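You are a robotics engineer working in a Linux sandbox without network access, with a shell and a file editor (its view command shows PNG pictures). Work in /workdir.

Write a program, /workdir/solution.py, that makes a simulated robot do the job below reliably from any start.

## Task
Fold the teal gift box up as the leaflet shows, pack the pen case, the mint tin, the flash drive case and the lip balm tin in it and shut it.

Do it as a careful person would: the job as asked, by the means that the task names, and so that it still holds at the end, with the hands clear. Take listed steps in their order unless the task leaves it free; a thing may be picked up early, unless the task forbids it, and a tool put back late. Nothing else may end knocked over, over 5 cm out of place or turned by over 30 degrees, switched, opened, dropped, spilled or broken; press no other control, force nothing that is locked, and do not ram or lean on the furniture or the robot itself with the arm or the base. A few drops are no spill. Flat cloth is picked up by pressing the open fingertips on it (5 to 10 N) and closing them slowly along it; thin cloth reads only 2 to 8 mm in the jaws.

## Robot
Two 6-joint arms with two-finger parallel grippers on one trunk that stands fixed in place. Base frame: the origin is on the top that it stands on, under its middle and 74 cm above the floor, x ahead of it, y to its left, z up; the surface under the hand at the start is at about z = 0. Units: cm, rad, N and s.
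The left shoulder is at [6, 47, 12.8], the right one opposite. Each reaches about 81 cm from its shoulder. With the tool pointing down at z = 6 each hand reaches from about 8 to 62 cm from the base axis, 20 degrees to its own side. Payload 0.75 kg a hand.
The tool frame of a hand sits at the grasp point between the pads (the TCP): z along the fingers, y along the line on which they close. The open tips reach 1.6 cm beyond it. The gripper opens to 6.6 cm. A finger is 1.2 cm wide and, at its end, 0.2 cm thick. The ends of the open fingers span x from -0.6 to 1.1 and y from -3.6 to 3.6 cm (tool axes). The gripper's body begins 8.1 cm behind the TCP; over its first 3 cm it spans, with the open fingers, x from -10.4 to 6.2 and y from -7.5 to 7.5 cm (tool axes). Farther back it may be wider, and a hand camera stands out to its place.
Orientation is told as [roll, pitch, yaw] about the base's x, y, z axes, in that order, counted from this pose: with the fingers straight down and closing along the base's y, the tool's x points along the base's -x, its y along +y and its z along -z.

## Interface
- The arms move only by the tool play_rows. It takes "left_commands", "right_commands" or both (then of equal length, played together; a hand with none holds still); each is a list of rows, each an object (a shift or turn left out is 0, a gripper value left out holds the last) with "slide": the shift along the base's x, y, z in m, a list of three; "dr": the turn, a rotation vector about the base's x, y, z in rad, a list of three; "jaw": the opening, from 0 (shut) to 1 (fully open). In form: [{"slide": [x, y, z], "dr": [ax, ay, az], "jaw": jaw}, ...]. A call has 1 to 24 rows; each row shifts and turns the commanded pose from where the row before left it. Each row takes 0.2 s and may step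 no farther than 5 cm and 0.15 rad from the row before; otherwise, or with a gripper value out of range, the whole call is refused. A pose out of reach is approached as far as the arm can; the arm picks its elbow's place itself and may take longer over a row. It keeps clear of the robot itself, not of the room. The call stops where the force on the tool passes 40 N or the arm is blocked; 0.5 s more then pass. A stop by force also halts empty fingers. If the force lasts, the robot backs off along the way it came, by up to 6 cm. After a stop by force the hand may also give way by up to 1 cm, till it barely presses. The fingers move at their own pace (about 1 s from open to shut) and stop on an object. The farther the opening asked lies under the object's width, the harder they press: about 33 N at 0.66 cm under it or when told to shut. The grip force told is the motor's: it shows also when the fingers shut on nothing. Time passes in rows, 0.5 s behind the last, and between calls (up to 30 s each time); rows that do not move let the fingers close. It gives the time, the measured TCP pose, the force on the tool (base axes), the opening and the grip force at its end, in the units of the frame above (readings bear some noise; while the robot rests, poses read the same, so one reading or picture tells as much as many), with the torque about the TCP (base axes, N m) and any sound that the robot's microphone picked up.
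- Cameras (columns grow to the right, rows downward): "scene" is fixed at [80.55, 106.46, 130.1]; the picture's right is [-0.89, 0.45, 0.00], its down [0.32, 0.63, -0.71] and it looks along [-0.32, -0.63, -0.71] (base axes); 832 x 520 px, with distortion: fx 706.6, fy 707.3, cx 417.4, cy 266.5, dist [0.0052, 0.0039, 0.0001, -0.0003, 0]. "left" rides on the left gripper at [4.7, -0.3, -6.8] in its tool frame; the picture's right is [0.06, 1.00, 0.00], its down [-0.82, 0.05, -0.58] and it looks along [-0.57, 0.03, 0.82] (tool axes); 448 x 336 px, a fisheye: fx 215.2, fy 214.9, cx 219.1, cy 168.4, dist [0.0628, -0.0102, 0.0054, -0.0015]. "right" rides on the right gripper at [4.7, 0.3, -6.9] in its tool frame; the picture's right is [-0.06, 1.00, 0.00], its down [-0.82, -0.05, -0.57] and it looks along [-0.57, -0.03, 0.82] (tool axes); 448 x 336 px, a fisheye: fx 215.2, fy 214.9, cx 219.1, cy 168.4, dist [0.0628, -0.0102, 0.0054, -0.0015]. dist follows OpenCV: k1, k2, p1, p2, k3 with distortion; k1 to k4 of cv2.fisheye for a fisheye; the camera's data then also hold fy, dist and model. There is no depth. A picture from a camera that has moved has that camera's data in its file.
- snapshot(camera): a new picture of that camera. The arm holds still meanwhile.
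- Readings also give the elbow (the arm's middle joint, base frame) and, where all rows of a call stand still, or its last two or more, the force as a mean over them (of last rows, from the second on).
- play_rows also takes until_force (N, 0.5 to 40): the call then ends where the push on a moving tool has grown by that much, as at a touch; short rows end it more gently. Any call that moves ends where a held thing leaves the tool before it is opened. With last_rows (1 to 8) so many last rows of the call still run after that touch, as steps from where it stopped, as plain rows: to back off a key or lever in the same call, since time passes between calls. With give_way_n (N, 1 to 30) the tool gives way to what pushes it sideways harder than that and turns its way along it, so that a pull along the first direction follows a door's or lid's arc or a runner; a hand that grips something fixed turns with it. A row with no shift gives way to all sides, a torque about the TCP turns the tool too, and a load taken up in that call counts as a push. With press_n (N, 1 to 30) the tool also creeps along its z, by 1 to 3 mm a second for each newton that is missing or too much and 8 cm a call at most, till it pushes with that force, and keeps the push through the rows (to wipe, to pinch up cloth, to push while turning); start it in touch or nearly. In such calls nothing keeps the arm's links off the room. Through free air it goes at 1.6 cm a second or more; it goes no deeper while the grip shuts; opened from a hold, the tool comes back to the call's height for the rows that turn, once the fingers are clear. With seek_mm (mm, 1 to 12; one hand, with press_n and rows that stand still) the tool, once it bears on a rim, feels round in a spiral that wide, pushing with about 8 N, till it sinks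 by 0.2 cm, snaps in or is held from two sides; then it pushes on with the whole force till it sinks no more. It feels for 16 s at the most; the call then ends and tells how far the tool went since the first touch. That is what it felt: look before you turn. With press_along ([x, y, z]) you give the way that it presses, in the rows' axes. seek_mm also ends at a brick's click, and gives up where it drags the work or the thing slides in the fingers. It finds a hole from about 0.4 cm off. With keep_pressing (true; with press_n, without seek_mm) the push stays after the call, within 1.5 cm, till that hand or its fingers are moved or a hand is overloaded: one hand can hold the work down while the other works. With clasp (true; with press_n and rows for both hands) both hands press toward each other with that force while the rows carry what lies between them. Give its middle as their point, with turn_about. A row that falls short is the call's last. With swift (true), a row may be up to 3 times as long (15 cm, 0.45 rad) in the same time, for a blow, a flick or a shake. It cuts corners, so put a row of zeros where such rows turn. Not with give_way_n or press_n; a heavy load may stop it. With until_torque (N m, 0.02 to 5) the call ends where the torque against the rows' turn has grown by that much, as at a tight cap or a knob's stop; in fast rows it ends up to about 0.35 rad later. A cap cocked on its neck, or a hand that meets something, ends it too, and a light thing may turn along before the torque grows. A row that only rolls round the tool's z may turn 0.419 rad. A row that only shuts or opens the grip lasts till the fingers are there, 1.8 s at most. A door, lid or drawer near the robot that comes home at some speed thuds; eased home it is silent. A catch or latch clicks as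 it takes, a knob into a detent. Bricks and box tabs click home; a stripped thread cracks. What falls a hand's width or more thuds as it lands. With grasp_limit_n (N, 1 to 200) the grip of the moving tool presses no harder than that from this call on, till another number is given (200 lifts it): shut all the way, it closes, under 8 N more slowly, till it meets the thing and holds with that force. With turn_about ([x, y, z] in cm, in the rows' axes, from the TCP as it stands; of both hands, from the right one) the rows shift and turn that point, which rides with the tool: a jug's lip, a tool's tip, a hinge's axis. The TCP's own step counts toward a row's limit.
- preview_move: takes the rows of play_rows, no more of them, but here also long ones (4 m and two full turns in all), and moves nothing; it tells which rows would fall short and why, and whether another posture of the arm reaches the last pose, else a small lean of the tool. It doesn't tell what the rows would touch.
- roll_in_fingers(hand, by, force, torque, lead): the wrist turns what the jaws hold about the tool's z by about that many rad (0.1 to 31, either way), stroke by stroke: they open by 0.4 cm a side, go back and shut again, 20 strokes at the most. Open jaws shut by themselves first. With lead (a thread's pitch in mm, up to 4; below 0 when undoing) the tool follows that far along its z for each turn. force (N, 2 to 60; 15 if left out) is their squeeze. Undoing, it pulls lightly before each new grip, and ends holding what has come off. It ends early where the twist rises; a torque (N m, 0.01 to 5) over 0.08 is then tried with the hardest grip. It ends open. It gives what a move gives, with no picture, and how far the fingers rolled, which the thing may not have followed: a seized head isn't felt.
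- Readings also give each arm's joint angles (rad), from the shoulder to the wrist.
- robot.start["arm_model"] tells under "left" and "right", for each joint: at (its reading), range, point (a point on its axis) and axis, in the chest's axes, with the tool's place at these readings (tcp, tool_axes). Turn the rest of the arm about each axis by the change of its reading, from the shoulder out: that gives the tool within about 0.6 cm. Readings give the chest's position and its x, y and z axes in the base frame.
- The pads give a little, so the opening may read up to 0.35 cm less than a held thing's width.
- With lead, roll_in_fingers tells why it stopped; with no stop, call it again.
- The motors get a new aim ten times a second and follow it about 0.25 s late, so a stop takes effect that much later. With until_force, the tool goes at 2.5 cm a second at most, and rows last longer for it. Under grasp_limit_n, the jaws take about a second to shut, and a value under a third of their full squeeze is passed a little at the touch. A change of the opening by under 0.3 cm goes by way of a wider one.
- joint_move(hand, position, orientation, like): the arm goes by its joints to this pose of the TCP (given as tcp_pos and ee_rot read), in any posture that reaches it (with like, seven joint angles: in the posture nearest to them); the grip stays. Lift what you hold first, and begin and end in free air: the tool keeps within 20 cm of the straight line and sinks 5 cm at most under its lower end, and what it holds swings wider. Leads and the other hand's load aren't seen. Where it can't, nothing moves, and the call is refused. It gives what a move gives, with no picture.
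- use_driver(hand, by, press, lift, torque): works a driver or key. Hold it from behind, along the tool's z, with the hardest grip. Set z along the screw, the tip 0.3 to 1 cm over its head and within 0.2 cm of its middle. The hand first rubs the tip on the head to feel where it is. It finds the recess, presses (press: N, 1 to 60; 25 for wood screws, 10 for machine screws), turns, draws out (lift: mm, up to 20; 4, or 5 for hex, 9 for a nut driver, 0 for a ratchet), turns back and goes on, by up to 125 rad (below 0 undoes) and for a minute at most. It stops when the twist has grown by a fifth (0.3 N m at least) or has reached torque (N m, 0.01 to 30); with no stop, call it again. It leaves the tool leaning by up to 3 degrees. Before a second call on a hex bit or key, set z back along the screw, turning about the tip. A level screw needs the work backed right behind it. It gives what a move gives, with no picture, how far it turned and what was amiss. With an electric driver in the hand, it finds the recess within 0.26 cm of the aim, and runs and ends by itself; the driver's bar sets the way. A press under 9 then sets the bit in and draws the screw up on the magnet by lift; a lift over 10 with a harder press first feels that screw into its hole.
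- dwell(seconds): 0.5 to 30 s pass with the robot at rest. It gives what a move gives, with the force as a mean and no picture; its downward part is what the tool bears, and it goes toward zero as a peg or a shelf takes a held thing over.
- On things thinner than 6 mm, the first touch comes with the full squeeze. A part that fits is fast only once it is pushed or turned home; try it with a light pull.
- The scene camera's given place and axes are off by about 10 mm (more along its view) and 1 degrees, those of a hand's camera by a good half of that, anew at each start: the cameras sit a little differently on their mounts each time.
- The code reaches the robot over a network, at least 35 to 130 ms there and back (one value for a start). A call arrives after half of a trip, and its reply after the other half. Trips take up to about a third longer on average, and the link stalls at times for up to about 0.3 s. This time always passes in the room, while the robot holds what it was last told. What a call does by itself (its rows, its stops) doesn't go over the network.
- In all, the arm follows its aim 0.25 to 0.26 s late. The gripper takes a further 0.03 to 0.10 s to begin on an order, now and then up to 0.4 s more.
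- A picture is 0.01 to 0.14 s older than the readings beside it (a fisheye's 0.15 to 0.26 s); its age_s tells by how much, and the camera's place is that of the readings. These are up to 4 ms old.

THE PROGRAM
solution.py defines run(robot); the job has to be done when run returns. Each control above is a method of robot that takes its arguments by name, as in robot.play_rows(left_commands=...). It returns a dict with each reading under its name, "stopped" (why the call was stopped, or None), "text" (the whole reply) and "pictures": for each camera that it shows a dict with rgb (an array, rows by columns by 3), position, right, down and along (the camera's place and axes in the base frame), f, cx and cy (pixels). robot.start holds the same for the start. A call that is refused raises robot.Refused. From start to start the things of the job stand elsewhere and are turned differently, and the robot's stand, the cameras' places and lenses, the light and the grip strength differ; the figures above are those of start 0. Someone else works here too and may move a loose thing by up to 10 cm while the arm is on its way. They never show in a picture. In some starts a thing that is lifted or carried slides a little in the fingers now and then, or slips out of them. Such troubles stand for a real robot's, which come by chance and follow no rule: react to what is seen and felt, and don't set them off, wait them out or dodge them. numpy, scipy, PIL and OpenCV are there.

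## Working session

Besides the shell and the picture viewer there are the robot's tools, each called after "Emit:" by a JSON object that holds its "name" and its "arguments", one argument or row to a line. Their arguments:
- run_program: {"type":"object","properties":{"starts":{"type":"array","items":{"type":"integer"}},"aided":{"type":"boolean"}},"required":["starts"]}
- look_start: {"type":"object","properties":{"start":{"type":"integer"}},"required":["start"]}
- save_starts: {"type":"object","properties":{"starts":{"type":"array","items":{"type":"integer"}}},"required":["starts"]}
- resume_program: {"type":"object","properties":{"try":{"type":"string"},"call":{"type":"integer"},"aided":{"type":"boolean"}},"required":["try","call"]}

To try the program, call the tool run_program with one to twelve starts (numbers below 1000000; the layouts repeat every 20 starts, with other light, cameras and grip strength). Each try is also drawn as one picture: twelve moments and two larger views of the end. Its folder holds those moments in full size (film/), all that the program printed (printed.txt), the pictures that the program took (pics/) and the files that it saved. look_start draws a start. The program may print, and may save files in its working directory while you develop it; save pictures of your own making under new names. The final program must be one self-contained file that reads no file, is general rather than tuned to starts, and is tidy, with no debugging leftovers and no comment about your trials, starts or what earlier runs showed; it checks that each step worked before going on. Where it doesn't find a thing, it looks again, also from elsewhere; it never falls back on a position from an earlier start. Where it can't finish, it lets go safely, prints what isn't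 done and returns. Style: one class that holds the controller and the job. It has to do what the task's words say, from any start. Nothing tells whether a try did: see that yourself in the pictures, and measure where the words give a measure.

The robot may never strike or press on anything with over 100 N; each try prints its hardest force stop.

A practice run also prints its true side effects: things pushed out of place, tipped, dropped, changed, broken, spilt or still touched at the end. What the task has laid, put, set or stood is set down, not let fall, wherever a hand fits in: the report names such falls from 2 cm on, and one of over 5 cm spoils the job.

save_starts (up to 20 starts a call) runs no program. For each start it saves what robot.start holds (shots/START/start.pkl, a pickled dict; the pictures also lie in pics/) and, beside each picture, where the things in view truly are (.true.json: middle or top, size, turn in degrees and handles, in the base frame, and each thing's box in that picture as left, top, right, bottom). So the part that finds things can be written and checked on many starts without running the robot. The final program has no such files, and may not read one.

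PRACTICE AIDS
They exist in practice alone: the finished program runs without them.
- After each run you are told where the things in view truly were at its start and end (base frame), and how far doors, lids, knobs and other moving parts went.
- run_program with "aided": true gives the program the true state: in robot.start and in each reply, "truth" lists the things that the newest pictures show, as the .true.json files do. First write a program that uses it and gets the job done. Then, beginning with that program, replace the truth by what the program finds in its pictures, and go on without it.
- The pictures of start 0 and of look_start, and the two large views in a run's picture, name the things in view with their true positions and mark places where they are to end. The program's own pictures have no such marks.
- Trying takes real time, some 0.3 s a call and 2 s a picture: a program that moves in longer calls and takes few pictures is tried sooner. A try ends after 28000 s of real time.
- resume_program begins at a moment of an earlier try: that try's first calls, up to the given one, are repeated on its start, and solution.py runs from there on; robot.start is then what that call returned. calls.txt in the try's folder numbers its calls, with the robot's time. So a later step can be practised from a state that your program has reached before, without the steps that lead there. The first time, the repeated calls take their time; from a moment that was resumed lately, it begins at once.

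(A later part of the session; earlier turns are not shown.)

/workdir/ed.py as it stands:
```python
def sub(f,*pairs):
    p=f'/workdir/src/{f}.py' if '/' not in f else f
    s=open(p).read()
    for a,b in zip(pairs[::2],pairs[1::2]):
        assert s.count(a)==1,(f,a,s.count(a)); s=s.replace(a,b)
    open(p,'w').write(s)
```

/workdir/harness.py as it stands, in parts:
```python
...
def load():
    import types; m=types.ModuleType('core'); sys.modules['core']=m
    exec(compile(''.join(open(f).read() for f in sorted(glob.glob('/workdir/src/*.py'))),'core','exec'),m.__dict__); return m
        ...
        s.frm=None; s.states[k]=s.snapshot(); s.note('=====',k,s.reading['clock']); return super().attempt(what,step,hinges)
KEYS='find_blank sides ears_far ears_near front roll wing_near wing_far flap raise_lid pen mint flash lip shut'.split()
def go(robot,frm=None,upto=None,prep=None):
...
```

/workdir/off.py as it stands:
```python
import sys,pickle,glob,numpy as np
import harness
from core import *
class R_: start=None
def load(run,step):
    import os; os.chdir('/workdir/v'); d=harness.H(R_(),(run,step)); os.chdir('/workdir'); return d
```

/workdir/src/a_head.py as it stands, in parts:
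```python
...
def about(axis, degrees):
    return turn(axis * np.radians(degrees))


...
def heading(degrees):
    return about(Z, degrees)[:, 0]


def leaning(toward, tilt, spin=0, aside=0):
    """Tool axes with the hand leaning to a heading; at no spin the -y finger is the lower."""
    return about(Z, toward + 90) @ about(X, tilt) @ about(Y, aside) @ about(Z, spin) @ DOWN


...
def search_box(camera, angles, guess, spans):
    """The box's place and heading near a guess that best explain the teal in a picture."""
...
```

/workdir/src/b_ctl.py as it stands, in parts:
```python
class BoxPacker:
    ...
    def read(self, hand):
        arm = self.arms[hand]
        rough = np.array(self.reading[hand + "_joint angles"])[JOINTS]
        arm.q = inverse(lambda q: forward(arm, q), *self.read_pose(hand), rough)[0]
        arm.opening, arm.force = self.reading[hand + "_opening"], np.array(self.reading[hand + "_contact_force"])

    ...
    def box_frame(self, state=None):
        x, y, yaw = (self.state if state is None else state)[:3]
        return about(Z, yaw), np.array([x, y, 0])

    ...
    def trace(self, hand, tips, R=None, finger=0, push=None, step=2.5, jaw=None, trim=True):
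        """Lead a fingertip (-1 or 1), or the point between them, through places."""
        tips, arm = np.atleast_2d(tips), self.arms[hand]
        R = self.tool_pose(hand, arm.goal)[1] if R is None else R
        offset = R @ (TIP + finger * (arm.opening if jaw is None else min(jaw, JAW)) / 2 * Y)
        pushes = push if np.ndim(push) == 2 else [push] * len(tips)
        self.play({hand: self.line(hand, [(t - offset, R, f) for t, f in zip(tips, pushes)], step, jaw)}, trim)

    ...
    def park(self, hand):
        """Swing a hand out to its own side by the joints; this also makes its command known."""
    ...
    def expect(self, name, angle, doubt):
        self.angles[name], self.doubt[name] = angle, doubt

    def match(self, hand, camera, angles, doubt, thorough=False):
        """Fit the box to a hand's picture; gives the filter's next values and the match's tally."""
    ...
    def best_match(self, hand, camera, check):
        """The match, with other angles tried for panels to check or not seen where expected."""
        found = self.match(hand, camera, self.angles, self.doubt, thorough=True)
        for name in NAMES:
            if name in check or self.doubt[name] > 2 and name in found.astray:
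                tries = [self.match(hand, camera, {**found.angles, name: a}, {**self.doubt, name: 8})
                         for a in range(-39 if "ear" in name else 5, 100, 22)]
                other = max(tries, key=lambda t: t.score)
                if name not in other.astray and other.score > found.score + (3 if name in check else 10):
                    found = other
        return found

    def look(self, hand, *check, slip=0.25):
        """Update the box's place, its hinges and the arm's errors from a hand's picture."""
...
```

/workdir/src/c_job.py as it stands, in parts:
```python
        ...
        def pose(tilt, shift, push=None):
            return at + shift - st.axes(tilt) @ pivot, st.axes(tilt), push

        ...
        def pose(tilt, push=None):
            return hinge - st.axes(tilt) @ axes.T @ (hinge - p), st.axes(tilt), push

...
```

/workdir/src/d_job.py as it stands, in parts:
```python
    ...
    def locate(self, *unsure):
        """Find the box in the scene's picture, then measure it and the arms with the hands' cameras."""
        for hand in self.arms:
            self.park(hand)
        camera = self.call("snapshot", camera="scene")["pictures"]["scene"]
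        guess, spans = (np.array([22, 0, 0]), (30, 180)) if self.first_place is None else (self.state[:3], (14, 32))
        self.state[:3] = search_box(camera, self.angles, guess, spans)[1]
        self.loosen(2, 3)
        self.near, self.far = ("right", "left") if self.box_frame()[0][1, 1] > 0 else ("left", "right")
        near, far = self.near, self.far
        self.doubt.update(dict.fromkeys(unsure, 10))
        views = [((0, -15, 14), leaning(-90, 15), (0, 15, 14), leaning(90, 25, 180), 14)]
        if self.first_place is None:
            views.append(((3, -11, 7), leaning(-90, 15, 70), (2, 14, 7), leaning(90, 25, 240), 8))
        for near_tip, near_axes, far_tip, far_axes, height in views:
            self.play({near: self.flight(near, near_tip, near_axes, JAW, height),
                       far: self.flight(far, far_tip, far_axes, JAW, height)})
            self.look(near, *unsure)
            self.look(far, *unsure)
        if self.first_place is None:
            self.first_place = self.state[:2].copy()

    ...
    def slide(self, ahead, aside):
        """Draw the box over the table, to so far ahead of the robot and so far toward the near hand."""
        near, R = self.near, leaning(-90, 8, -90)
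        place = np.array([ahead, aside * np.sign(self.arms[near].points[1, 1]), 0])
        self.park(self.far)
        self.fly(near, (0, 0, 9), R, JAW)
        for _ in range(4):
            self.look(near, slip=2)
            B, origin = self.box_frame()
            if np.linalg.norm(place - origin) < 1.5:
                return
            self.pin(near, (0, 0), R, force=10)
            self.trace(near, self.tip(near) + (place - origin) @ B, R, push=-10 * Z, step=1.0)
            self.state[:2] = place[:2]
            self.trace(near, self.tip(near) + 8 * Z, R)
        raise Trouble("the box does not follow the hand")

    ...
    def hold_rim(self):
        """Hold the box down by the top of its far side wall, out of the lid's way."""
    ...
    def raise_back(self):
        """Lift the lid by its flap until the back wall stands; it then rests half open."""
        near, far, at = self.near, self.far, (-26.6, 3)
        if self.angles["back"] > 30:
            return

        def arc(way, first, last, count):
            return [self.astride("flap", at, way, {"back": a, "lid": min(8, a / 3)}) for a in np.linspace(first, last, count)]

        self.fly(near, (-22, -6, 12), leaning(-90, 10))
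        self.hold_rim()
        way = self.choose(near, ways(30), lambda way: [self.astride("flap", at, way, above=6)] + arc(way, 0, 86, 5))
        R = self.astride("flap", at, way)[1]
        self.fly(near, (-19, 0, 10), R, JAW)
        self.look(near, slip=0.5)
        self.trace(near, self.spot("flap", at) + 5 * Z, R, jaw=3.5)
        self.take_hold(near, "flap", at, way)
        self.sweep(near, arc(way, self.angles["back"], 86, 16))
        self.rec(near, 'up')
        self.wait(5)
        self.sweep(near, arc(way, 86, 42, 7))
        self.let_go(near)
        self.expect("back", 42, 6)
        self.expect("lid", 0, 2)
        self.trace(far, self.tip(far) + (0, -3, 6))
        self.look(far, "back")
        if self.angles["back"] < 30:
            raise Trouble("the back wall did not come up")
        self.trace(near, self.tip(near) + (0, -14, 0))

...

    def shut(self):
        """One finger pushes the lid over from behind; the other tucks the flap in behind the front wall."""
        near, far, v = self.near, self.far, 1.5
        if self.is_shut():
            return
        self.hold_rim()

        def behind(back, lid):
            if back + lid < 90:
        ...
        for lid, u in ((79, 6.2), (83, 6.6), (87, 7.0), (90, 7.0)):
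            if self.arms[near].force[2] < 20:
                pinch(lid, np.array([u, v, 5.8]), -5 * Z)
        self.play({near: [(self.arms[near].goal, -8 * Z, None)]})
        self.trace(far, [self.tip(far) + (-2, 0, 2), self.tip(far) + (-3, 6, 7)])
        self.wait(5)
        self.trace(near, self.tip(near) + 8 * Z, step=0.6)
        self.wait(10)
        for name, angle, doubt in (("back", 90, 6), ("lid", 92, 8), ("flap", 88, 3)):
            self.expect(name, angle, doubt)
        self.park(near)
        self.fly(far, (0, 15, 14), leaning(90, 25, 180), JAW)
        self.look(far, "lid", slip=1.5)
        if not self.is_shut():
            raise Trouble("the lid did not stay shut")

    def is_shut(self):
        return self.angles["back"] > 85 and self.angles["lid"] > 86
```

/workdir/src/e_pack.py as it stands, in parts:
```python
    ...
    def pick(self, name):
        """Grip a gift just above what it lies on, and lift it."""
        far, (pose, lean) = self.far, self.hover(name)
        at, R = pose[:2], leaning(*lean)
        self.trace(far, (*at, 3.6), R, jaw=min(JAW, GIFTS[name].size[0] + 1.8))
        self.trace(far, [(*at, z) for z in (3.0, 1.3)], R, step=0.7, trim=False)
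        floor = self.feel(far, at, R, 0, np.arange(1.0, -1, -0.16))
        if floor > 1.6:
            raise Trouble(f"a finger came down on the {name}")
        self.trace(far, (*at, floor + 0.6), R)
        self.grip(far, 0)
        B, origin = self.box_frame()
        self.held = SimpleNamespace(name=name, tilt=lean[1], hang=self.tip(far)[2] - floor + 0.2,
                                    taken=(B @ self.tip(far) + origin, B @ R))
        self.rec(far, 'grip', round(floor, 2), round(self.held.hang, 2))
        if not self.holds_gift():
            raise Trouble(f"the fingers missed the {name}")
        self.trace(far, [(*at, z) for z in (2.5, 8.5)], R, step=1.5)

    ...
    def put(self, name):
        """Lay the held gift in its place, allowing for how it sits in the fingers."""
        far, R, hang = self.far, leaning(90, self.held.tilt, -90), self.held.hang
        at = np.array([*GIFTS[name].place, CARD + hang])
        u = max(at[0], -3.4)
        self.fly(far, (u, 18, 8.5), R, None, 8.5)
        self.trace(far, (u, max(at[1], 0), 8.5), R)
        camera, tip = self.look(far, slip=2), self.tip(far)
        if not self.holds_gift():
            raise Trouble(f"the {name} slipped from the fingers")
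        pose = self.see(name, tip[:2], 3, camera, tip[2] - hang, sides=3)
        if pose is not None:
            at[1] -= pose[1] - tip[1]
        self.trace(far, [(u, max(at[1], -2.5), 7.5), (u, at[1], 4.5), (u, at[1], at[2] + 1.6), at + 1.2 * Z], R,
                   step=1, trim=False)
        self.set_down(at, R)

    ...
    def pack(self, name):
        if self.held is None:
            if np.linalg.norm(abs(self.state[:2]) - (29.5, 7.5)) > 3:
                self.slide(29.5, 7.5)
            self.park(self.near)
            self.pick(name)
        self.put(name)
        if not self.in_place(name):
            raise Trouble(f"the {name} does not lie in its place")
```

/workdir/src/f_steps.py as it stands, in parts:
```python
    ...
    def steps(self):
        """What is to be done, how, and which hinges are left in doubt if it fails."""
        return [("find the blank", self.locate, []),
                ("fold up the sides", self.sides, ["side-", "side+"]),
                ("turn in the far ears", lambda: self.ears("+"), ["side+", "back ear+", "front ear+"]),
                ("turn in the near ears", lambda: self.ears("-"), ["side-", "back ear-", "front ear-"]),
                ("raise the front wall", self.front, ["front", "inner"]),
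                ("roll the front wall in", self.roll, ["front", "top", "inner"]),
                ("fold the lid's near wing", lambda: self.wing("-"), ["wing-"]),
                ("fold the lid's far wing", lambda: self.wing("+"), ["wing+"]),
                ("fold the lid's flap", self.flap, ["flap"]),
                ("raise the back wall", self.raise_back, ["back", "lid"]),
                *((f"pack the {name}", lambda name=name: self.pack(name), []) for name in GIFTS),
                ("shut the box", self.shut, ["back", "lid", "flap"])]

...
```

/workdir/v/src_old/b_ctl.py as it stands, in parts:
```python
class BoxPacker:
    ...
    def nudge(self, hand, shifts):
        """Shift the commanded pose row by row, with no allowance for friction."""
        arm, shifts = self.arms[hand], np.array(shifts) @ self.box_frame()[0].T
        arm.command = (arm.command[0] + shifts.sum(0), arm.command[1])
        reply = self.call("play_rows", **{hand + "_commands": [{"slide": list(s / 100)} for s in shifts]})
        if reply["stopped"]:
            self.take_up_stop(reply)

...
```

View /workdir/v/m.png

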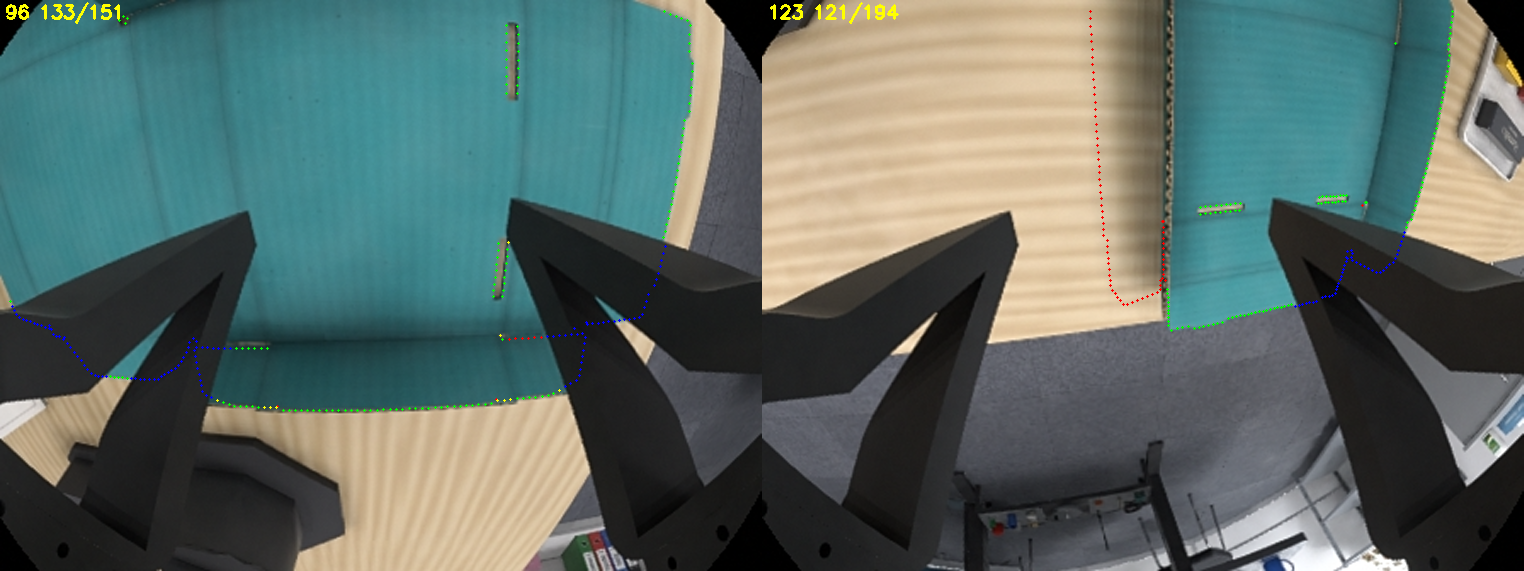

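```bash
cd /workdir && grep -n "look" runs/065_start2/log.txt | sed -n 5,12p | cut -c1-150; for r in runs/065_start2 runs/065_start13 runs/064_start10; do python3 - $r <<'E'
import sys,re
for l in open(sys.argv[1]+'/log.txt'):
    if ' look ' in l and 'BAD' not in l:
        bad=[m.group(0) for m in re.finditer(r'(\S+)=(-?\d+)~\d+\((-?\d+)\)',l) if abs(int(m[2])-int(m[3]))>7]
        if bad: print(sys.argv[1][5:],l.split(' d ')[0],bad,l[l.rfind(')')+1:].strip())
E
done
```

```text
10:21 look r  119/130 d [0.02 0.06 0.09]  
20:33 look r  94/109 d [ 0.07 -0.46  0.02] s-=28~2(26) 
29:46 look r  114/119 d [-0.48 -0.83  0.31]  
37:58 look r  105/108 d [0.31 0.44 0.07]  
45:70 look r  94/102 d [0.65 0.38 0.06] s+=4~2(5) 
54:83 look r  93/98 d [0.33 0.77 0.01] s+=33~2(31) s-=6~8(74) 
63:96 look r  133/151 d [0.21 0.07 0.01] s-=14~3(74) ['fe-']
66:107 look r  126/144 d [ 0.39  0.55 -0.04] s-=18~2(74) ['fe-']
065_start2 83 look r  93/98 ['s-=6~8(74)'] 
065_start2 96 look r  133/151 ['s-=14~3(74)'] ['fe-']
065_start2 107 look r  126/144 ['s-=18~2(74)'] ['fe-']
065_start2 123 look r  164/168 ['s+=37~4(75)', 'fe+=46~10(-1)'] 
065_start2 221 look r  58/65 ['fe-=-18~10(-32)', 'be-=-20~2(-33)'] 
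065_start2 962 look r  285/306 ['back=101~2(49)', 'lid=78~2(34)'] 
065_start2 998 look r  309/359 ['back=100~2(48)', 'lid=80~2(34)'] 
065_start13 1037 look r  256/318 ['back=101~2(49)', 'lid=79~2(35)', 'flap=93~8(64)'] 
065_start13 1039 look l  293/352 ['flap=93~8(64)'] 
065_start13 1043 look l  292/343 ['flap=93~8(64)'] 
065_start13 1073 look r  255/317 ['back=100~2(48)', 'lid=80~2(36)', 'flap=93~10(64)'] 
065_start13 1075 look l  371/416 ['flap=93~10(64)'] 
065_start13 1079 look l  294/352 ['flap=93~10(64)'] 
065_start13 1109 look r  287/352 ['back=95~2(48)', 'lid=84~2(36)', 'flap=93~10(64)'] 
065_start13 1111 look l  348/392 ['flap=46~2(64)'] 
064_start10 107 look l  113/131 ['fe+=-18~10(-28)', 'be+=-18~10(-29)'] 
064_start10 120 look l  174/274 ['fe+=-36~2(-28)'] ['front', 'w+', 'fe+']
064_start10 171 look r  108/119 ['fe-=-18~10(-36)', 'be-=-18~10(-36)'] 
064_start10 185 look r  164/205 ['fe-=-6~2(-36)'] ['fe-']
064_start10 189 look l  129/181 ['fe-=-18~10(-36)'] ['be+', 's+']
064_start10 195 look r  96/113 ['fe-=-18~10(-36)'] 
064_start10 492 look l  145/162 ['back=40~2(-0)'] 
```

```bash
cd /workdir && python3 - <<'E'
from ed import sub
sub('b_ctl','''                tries = [self.match(hand, camera, {**found.angles, name: a}, {**self.doubt, name: 8})
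                         for a in range(-39 if "ear" in name else 5, 100, 22)]
                other = max(tries, key=lambda t: t.score)
                if name not in other.astray and other.score > found.score + (3 if name in check else 10):
                    found = other
''','''                tries = [self.match(hand, camera, {**found.angles, name: a}, {**self.doubt, name: 8})
                         for a in range(-39 if "ear" in name else 5, 100, 22)
                         if name in check or abs(a - self.angles[name]) < 5 * self.doubt[name]]
                other = max((t for t in tries if name not in t.astray and t.doubt[name] < 6),
                            key=lambda t: t.score, default=found)
                if other.score > found.score + (3 if name in check else 10):
                    found = other
''')
sub('d_job','''        for _ in range(4):
            self.look(near, slip=2)
            B, origin = self.box_frame()
            if np.linalg.norm(place - origin) < 1.5:
                return
            self.pin(near, (0, 0), R, force=10)
            self.trace(near, self.tip(near) + (place - origin) @ B, R, push=-10 * Z, step=1.0)
            self.state[:2] = place[:2]
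''','''        for count in range(5):
            self.look(near, slip=2)
            (B, origin), askew = self.box_frame(), (self.state[2] + 90) % 180 - 90
            if np.linalg.norm(place - origin) < 1.5 + 0.2 * count and abs(askew) < 4 + 2 * count:
                return
            self.pin(near, (0, 0), R, force=10)
            self.trace(near, self.tip(near) + (place - origin) @ B, about(Z, -askew) @ R, push=-10 * Z, step=1.0)
            self.state[:3] = *place[:2], self.state[2] - askew
''',
'''Draw the box over the table, to so far ahead of the robot and so far toward the near hand."""''',
'''Draw the empty box square to the robot, so far ahead of it and so far toward the near hand."""''',
'''        self.state[:3] = search_box(camera, self.angles, guess, spans)[1]
''','''        shapes = [{**self.angles, **dict(zip(("back", "lid", "flap"), rest))} for rest in LID_RESTS if "lid" in unsure]
        (_, place), self.angles = max(((search_box(camera, angles, guess, spans), angles)
                                       for angles in shapes or [self.angles]), key=lambda found: found[0][0])
        self.state[:3] = place
''',
'''    def shut(self):''','''    def nudge(self, aside):
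        """Push the packed box by its far wall until it stands so far toward the near hand."""
        far, R = self.far, leaning(90, 24, -90)
        way = aside - abs(self.state[1])
        if way > 2:
            self.park(self.near)
            self.fly(far, (0, 11.5, 9), R, JAW)
            self.look(far, slip=1.5)
            self.trace(far, [(0, 11.5, 3), (0, 10.3 - way, 3)], R, step=1)
            self.state[:2] -= way * self.box_frame()[0][:2, 1]
            self.trace(far, [(0, 11.5, 4), (0, 11.5, 9)], R)

    def shut(self):''',
'''            return
        self.hold_rim()

        def behind''','''            return
        self.nudge(14.5)
        self.hold_rim()

        def behind''',
'''        for name, angle, doubt in (("back", 90, 6), ("lid", 92, 8), ("flap", 88, 3)):
            self.expect(name, angle, doubt)
        self.park(near)
        self.fly(far, (0, 15, 14), leaning(90, 25, 180), JAW)
        self.look(far, "lid", slip=1.5)
''','''        self.locate("back", "lid")
''','''["back", "lid", "flap"]''' if 0 else 'def is_shut','def is_shut')
sub('f_steps','''("shut the box", self.shut, ["back", "lid", "flap"])''','''("shut the box", self.shut, ["back", "lid"])''',
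'''                *((f"pack''','''                ("bring the box near the gifts", lambda: self.slide(29.5, 7.5), []),
                *((f"pack''')
sub('e_pack','''            if np.linalg.norm(abs(self.state[:2]) - (29.5, 7.5)) > 3:
                self.slide(29.5, 7.5)
''','',
'''        at, R = pose[:2], leaning(*lean)
''','''        at, R = pose[:2] - 0.2 * heading(lean[0])[:2], leaning(*lean)
''','(*at, floor + 0.6), R)','(*at, floor + 0.45), R)',
'''        at = np.array([*GIFTS[name].place, CARD + hang])''','''        at = np.array([*GIFTS[name].place, CARD + hang]) - 0.2 * Y''',
'''at[1] -= pose[1] - tip[1]''','''at[1] = GIFTS[name].place[1] - (pose[1] - tip[1])''')
sub('a_head','''SLOT = ''','''# Angles of the back wall, the lid and its flap at which the lid comes to rest; the last is shut.
LID_RESTS = [(0, 0, 63), (40, 0, 63), (48, 28, 64), (48, 40, 64), (50, 53, 64), (90, 92, 88)]
SLOT = ''')
sub('/workdir/harness.py','raise_lid pen','raise_lid bring pen')
E
python3 - <<'E'
from off import *
import json,time
for run,st in (('060_start0','shut'),('065_start2','shut'),('065_start13','shut'),('064_start10','mint')):
    d=load(run,st)
    f=sorted(glob.glob(f'/workdir/runs/{run}/pics/*scene.json'),key=lambda f:int(f.split('/')[-1].split('_')[0]))[-1]
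    cam=json.load(open(f)); cam['rgb']=cv2.imread(f[:-4]+'png')[:,:,::-1]; cam={k:np.array(v) if isinstance(v,list) else v for k,v in cam.items()}
    cam.setdefault('model','pinhole')
    t=time.time(); print(run,[round(float(search_box(cam,{**d.angles,**dict(zip(('back','lid','flap'),r))},d.state[:3],(14,32))[0]),3) for r in LID_RESTS],time.time()-t, open(f'/workdir/runs/{run}/log.txt').read().split('final')[-1][-120:])
E
```

```text
060_start0 [0.491, 0.511, 0.502, 0.504, 0.512, 0.828] 0.5848870277404785 t': 90, 'top': 79, 'inner': 101, 'w-': 95, 'back': 88, 'lid': 95, 's+': 90, 'be+': 89, 'fe+': 90, 'w+': 96, 'flap': 84}

065_start2 [0.484, 0.503, 0.721, 0.612, 0.503, 0.563] 0.5386841297149658 front': 90, 's+': 89, 'fe-': 90, 'be+': 90, 'back': 46, 's-': 91, 'be-': 88, 'w-': 95, 'w+': 98, 'lid': 34, 'flap': 65}

065_start13 [0.598, 0.571, 0.663, 0.728, 0.595, 0.565] 0.537977933883667 nner': 102, 's+': 88, 'fe-': 90, 'be+': 90, 'back': 48, 's-': 91, 'be-': 88, 'w-': 95, 'lid': 36, 'w+': 97, 'flap': 64}

064_start10 [0.629, 0.794, 0.605, 0.599, 0.599, 0.631] 0.5447847843170166 top': 83, 'inner': 96, 'be+': 90, 'back': 37, 's-': 91, 'fe-': 90, 'be-': 87, 'w-': 95, 'lid': 0, 'w+': 95, 'flap': 63}
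```

```bash
cd /workdir && ls && cat solution.py && wc -l src/*.py && cat harness.py
```

```text
L
Q
__pycache__
boxm.py
cam.py
crop.py
ctl.py
dev.py
ed.py
harness.py
kin.py
mont.py
off.py
old
ops.py
pics
runs
shots
solution.py
src
start0
t1.py
t10.py
t2.py
t3.py
t4.py
t5.py
t6.py
t7.py
t8.py
t9.py
v
viz.py
import sys; sys.path.insert(0,'/workdir')
import harness
from harness import core
from core import *
def exp(d):
    hand,name='right','wing+'; arm=d.arms[hand]
    d.park('left'); st=d.stance(hand,name,[(-19.7,9.25)])
    w=d.wait; d.wait=lambda s:w(min(s,1))
    for last in (-13,)*6+(-48,):
        d.fly(hand,st.hinge()+1.8*st.out+2.5*Z,st.axes(4),6,5 if d.n>433 else 9); d.expect(name,d.tang[name],2); d.look(hand,slip=2)
        rim=3.65*heading(d.tang[name])[:2]
        d.lever(hand,name,st,rim[0],1.0,rim,last)
    raise SystemExit
def run(robot):
    try: harness.go(robot,frm=('065_start2','wing_far'),prep=exp)
    except SystemExit: pass
  468 src/a_head.py
  387 src/b_ctl.py
  240 src/c_job.py
  305 src/d_job.py
  110 src/e_pack.py
   71 src/f_steps.py
 1581 total
import sys,pickle,copy,glob,numpy as np,cv2
np.set_printoptions(precision=2,suppress=True,linewidth=200)
def load():
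    import types; m=types.ModuleType('core'); sys.modules['core']=m
    exec(compile(''.join(open(f).read() for f in sorted(glob.glob('/workdir/src/*.py'))),'core','exec'),m.__dict__); return m
core=load()
TN={'front wall':'front','wall top':'top','inner wall':'inner','back wall':'back','lid':'lid','lid flap':'flap'}
for w,g in(('left','-'),('right','+')): TN.update({w+' side':'side'+g,w+' front ear':'front ear'+g,w+' back ear':'back ear'+g,w+' lid wing':'wing'+g})
sh=lambda n:n.replace('front ear','fe').replace('back ear','be').replace('side','s').replace('wing','w')
class H(core.BoxPacker):
    def __init__(s,robot,frm=None):
        s.f=open('log.txt','w'); s.n=0; s.tang={}; s.tbox=None; s.pics=[]; s.states={}; s.last={}; s.titems={}
        if frm:
            st=pickle.load(open(glob.glob(f'/workdir/runs/{frm[0]}*/states.pkl')[0],'rb'))[frm[1]]
            s.__dict__.update(st); s.robot=robot
        else: super().__init__(robot); s.truth(robot.start)
    def note(s,*a): print(s.n,*a,file=s.f,flush=True)
    def truth(s,r):
        for t in r.get('truth') or []:
            if t['name']=='teal gift box': s.tbox=(*t['centre'],t['yaw'],t['tilt'])
            elif 'now' in t: s.tang[TN[t['name'][14:]]]=t['now']
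            else: s.titems[t['name']]=t
    def changes(s):
        o=[f'{sh(k)}={v:.0f}' for k,v in s.tang.items() if abs(v-s.last.get(k,0))>.9]
        s.last.update({k:v for k,v in s.tang.items() if abs(v-s.last.get(k,0))>.9})
        if s.tbox and np.abs(np.array(s.tbox)-s.last.get('box',0)).max()>.15: o.append('box%s'%list(s.tbox)); s.last['box']=np.array(s.tbox)
        return ' '.join(o)
    def call(s,control,**k):
        s.n+=1; r=super().call(control,**k); s.truth(r)
        ex=[l[:170] for l in r['text'].split('\n') if l and not l.startswith(('left_','right_','clock','chest','left joints','right joints','stops so far'))] if control!='snapshot' else []
        if ex: s.note('  TXT',ex)
        if control=='dwell' and k['seconds']>.6: s.note('wait',s.changes())
        if control=='snapshot':
            for c,p in r['pictures'].items(): cv2.imwrite(f'p{s.n:03d}{c[0]}.png',p['rgb'][:,:,::-1])
        return r
    def passes(s,*a):
        s.n+=1; return super().passes(*a)
    def play(s,plans,*a,**k):
        super().play(plans,*a,**k); o=[]
        for h in plans:
            A=s.arms[h]; e=s.tip(h)-s.tip(h,q=A.goal)
            o.append(f"{h[0]} e{e.round(1)} F{A.force.round().astype(int)}" if abs(e).max()>.35 or abs(A.force).max()>12 else '')
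        c=s.changes()
        if c or any(o): s.note(sys._getframe(2).f_code.co_name,*o,c)
    def best_match(s,h,cam,check):
        s.pics.append((s.n,h,cam,s.snapshot(),)); t0=s.tip(h); f=super().best_match(h,cam,check); old=s.state; s.state=f.state; d=s.tip(h)-t0; s.state=old
        s.note('look',h[0],'' if f.good else 'BAD','%d/%d'%f.tally,'d',d,' '.join(f'{sh(n)}={f.angles[n]:.0f}~{f.doubt[n]:.0f}({s.tang.get(n,np.nan):.0f})' for n in f.angles if s.doubt[n]>2 and (f.doubt[n]<s.doubt[n] or abs(f.angles[n]-s.tang.get(n,0))>9)),[sh(n) for n in f.astray] or '')
        return f
    def snapshot(s):
        d={k:v for k,v in s.__dict__.items() if k not in('f','robot','pics','states')}
        d['reading']={k:v for k,v in s.reading.items() if k not in('pictures','truth')}
        return copy.deepcopy(d)
    def shot(s,c): s.call('snapshot',camera=c)
    def rec(s,hand,*t):
        arm=s.arms[hand]; s.note(*t,(s.tip(hand)-s.tip(hand,q=arm.goal)).round(1),(arm.force@s.box_frame()[0]).round(),arm.opening,s.changes())
    def seen(s,name,cam,around,span,floor,sides,pose,score):
        B,o=s.box_frame(); t=s.titems.get(name); T=None
        if t: T=np.array([*((np.array(t['centre'])-o)@B)[:2],t['yaw']-s.state[2]+90*(name=='pen case')])
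        s.pics.append((s.n,name,cam,T,around,span,floor,sides)); e=pose-T if t else np.zeros(3); e[2]=(e[2]+90)%180-90
        s.note('see',name[:4],round(float(score),2),pose.round(1),'err',e.round(1),'off',(pose[:2]-around).round(1) if span<5 else '')
    def attempt(s,what,step,hinges):
        k=KEYS[[w[0] for w in s.steps()].index(what)]
        if k==s.upto: raise StopIteration
        if s.frm and k!=s.frm: return True
        s.frm=None; s.states[k]=s.snapshot(); s.note('=====',k,s.reading['clock']); return super().attempt(what,step,hinges)
KEYS='find_blank sides ears_far ears_near front roll wing_near wing_far flap raise_lid bring pen mint flash lip shut'.split()
def go(robot,frm=None,upto=None,prep=None):
    d=H(robot,frm); d.frm=frm and frm[1]; d.upto=upto
    for k,v in dict(clicks=0,held=None,first_place=d.state[:2].copy() if frm else None).items(): d.__dict__.setdefault(k,v)
    if prep: prep(d)
    try: d.work(); d.note('===== end',d.reading['clock'])
    except StopIteration: d.states[upto]=d.snapshot(); d.note('=====',upto,d.reading['clock'])
    finally:
        pickle.dump(d.states,open('states.pkl','wb')); pickle.dump(d.pics,open('pics.pkl','wb'))
    d.shot('scene'); d.note('final',{sh(k):round(v) for k,v in d.tang.items()})
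```

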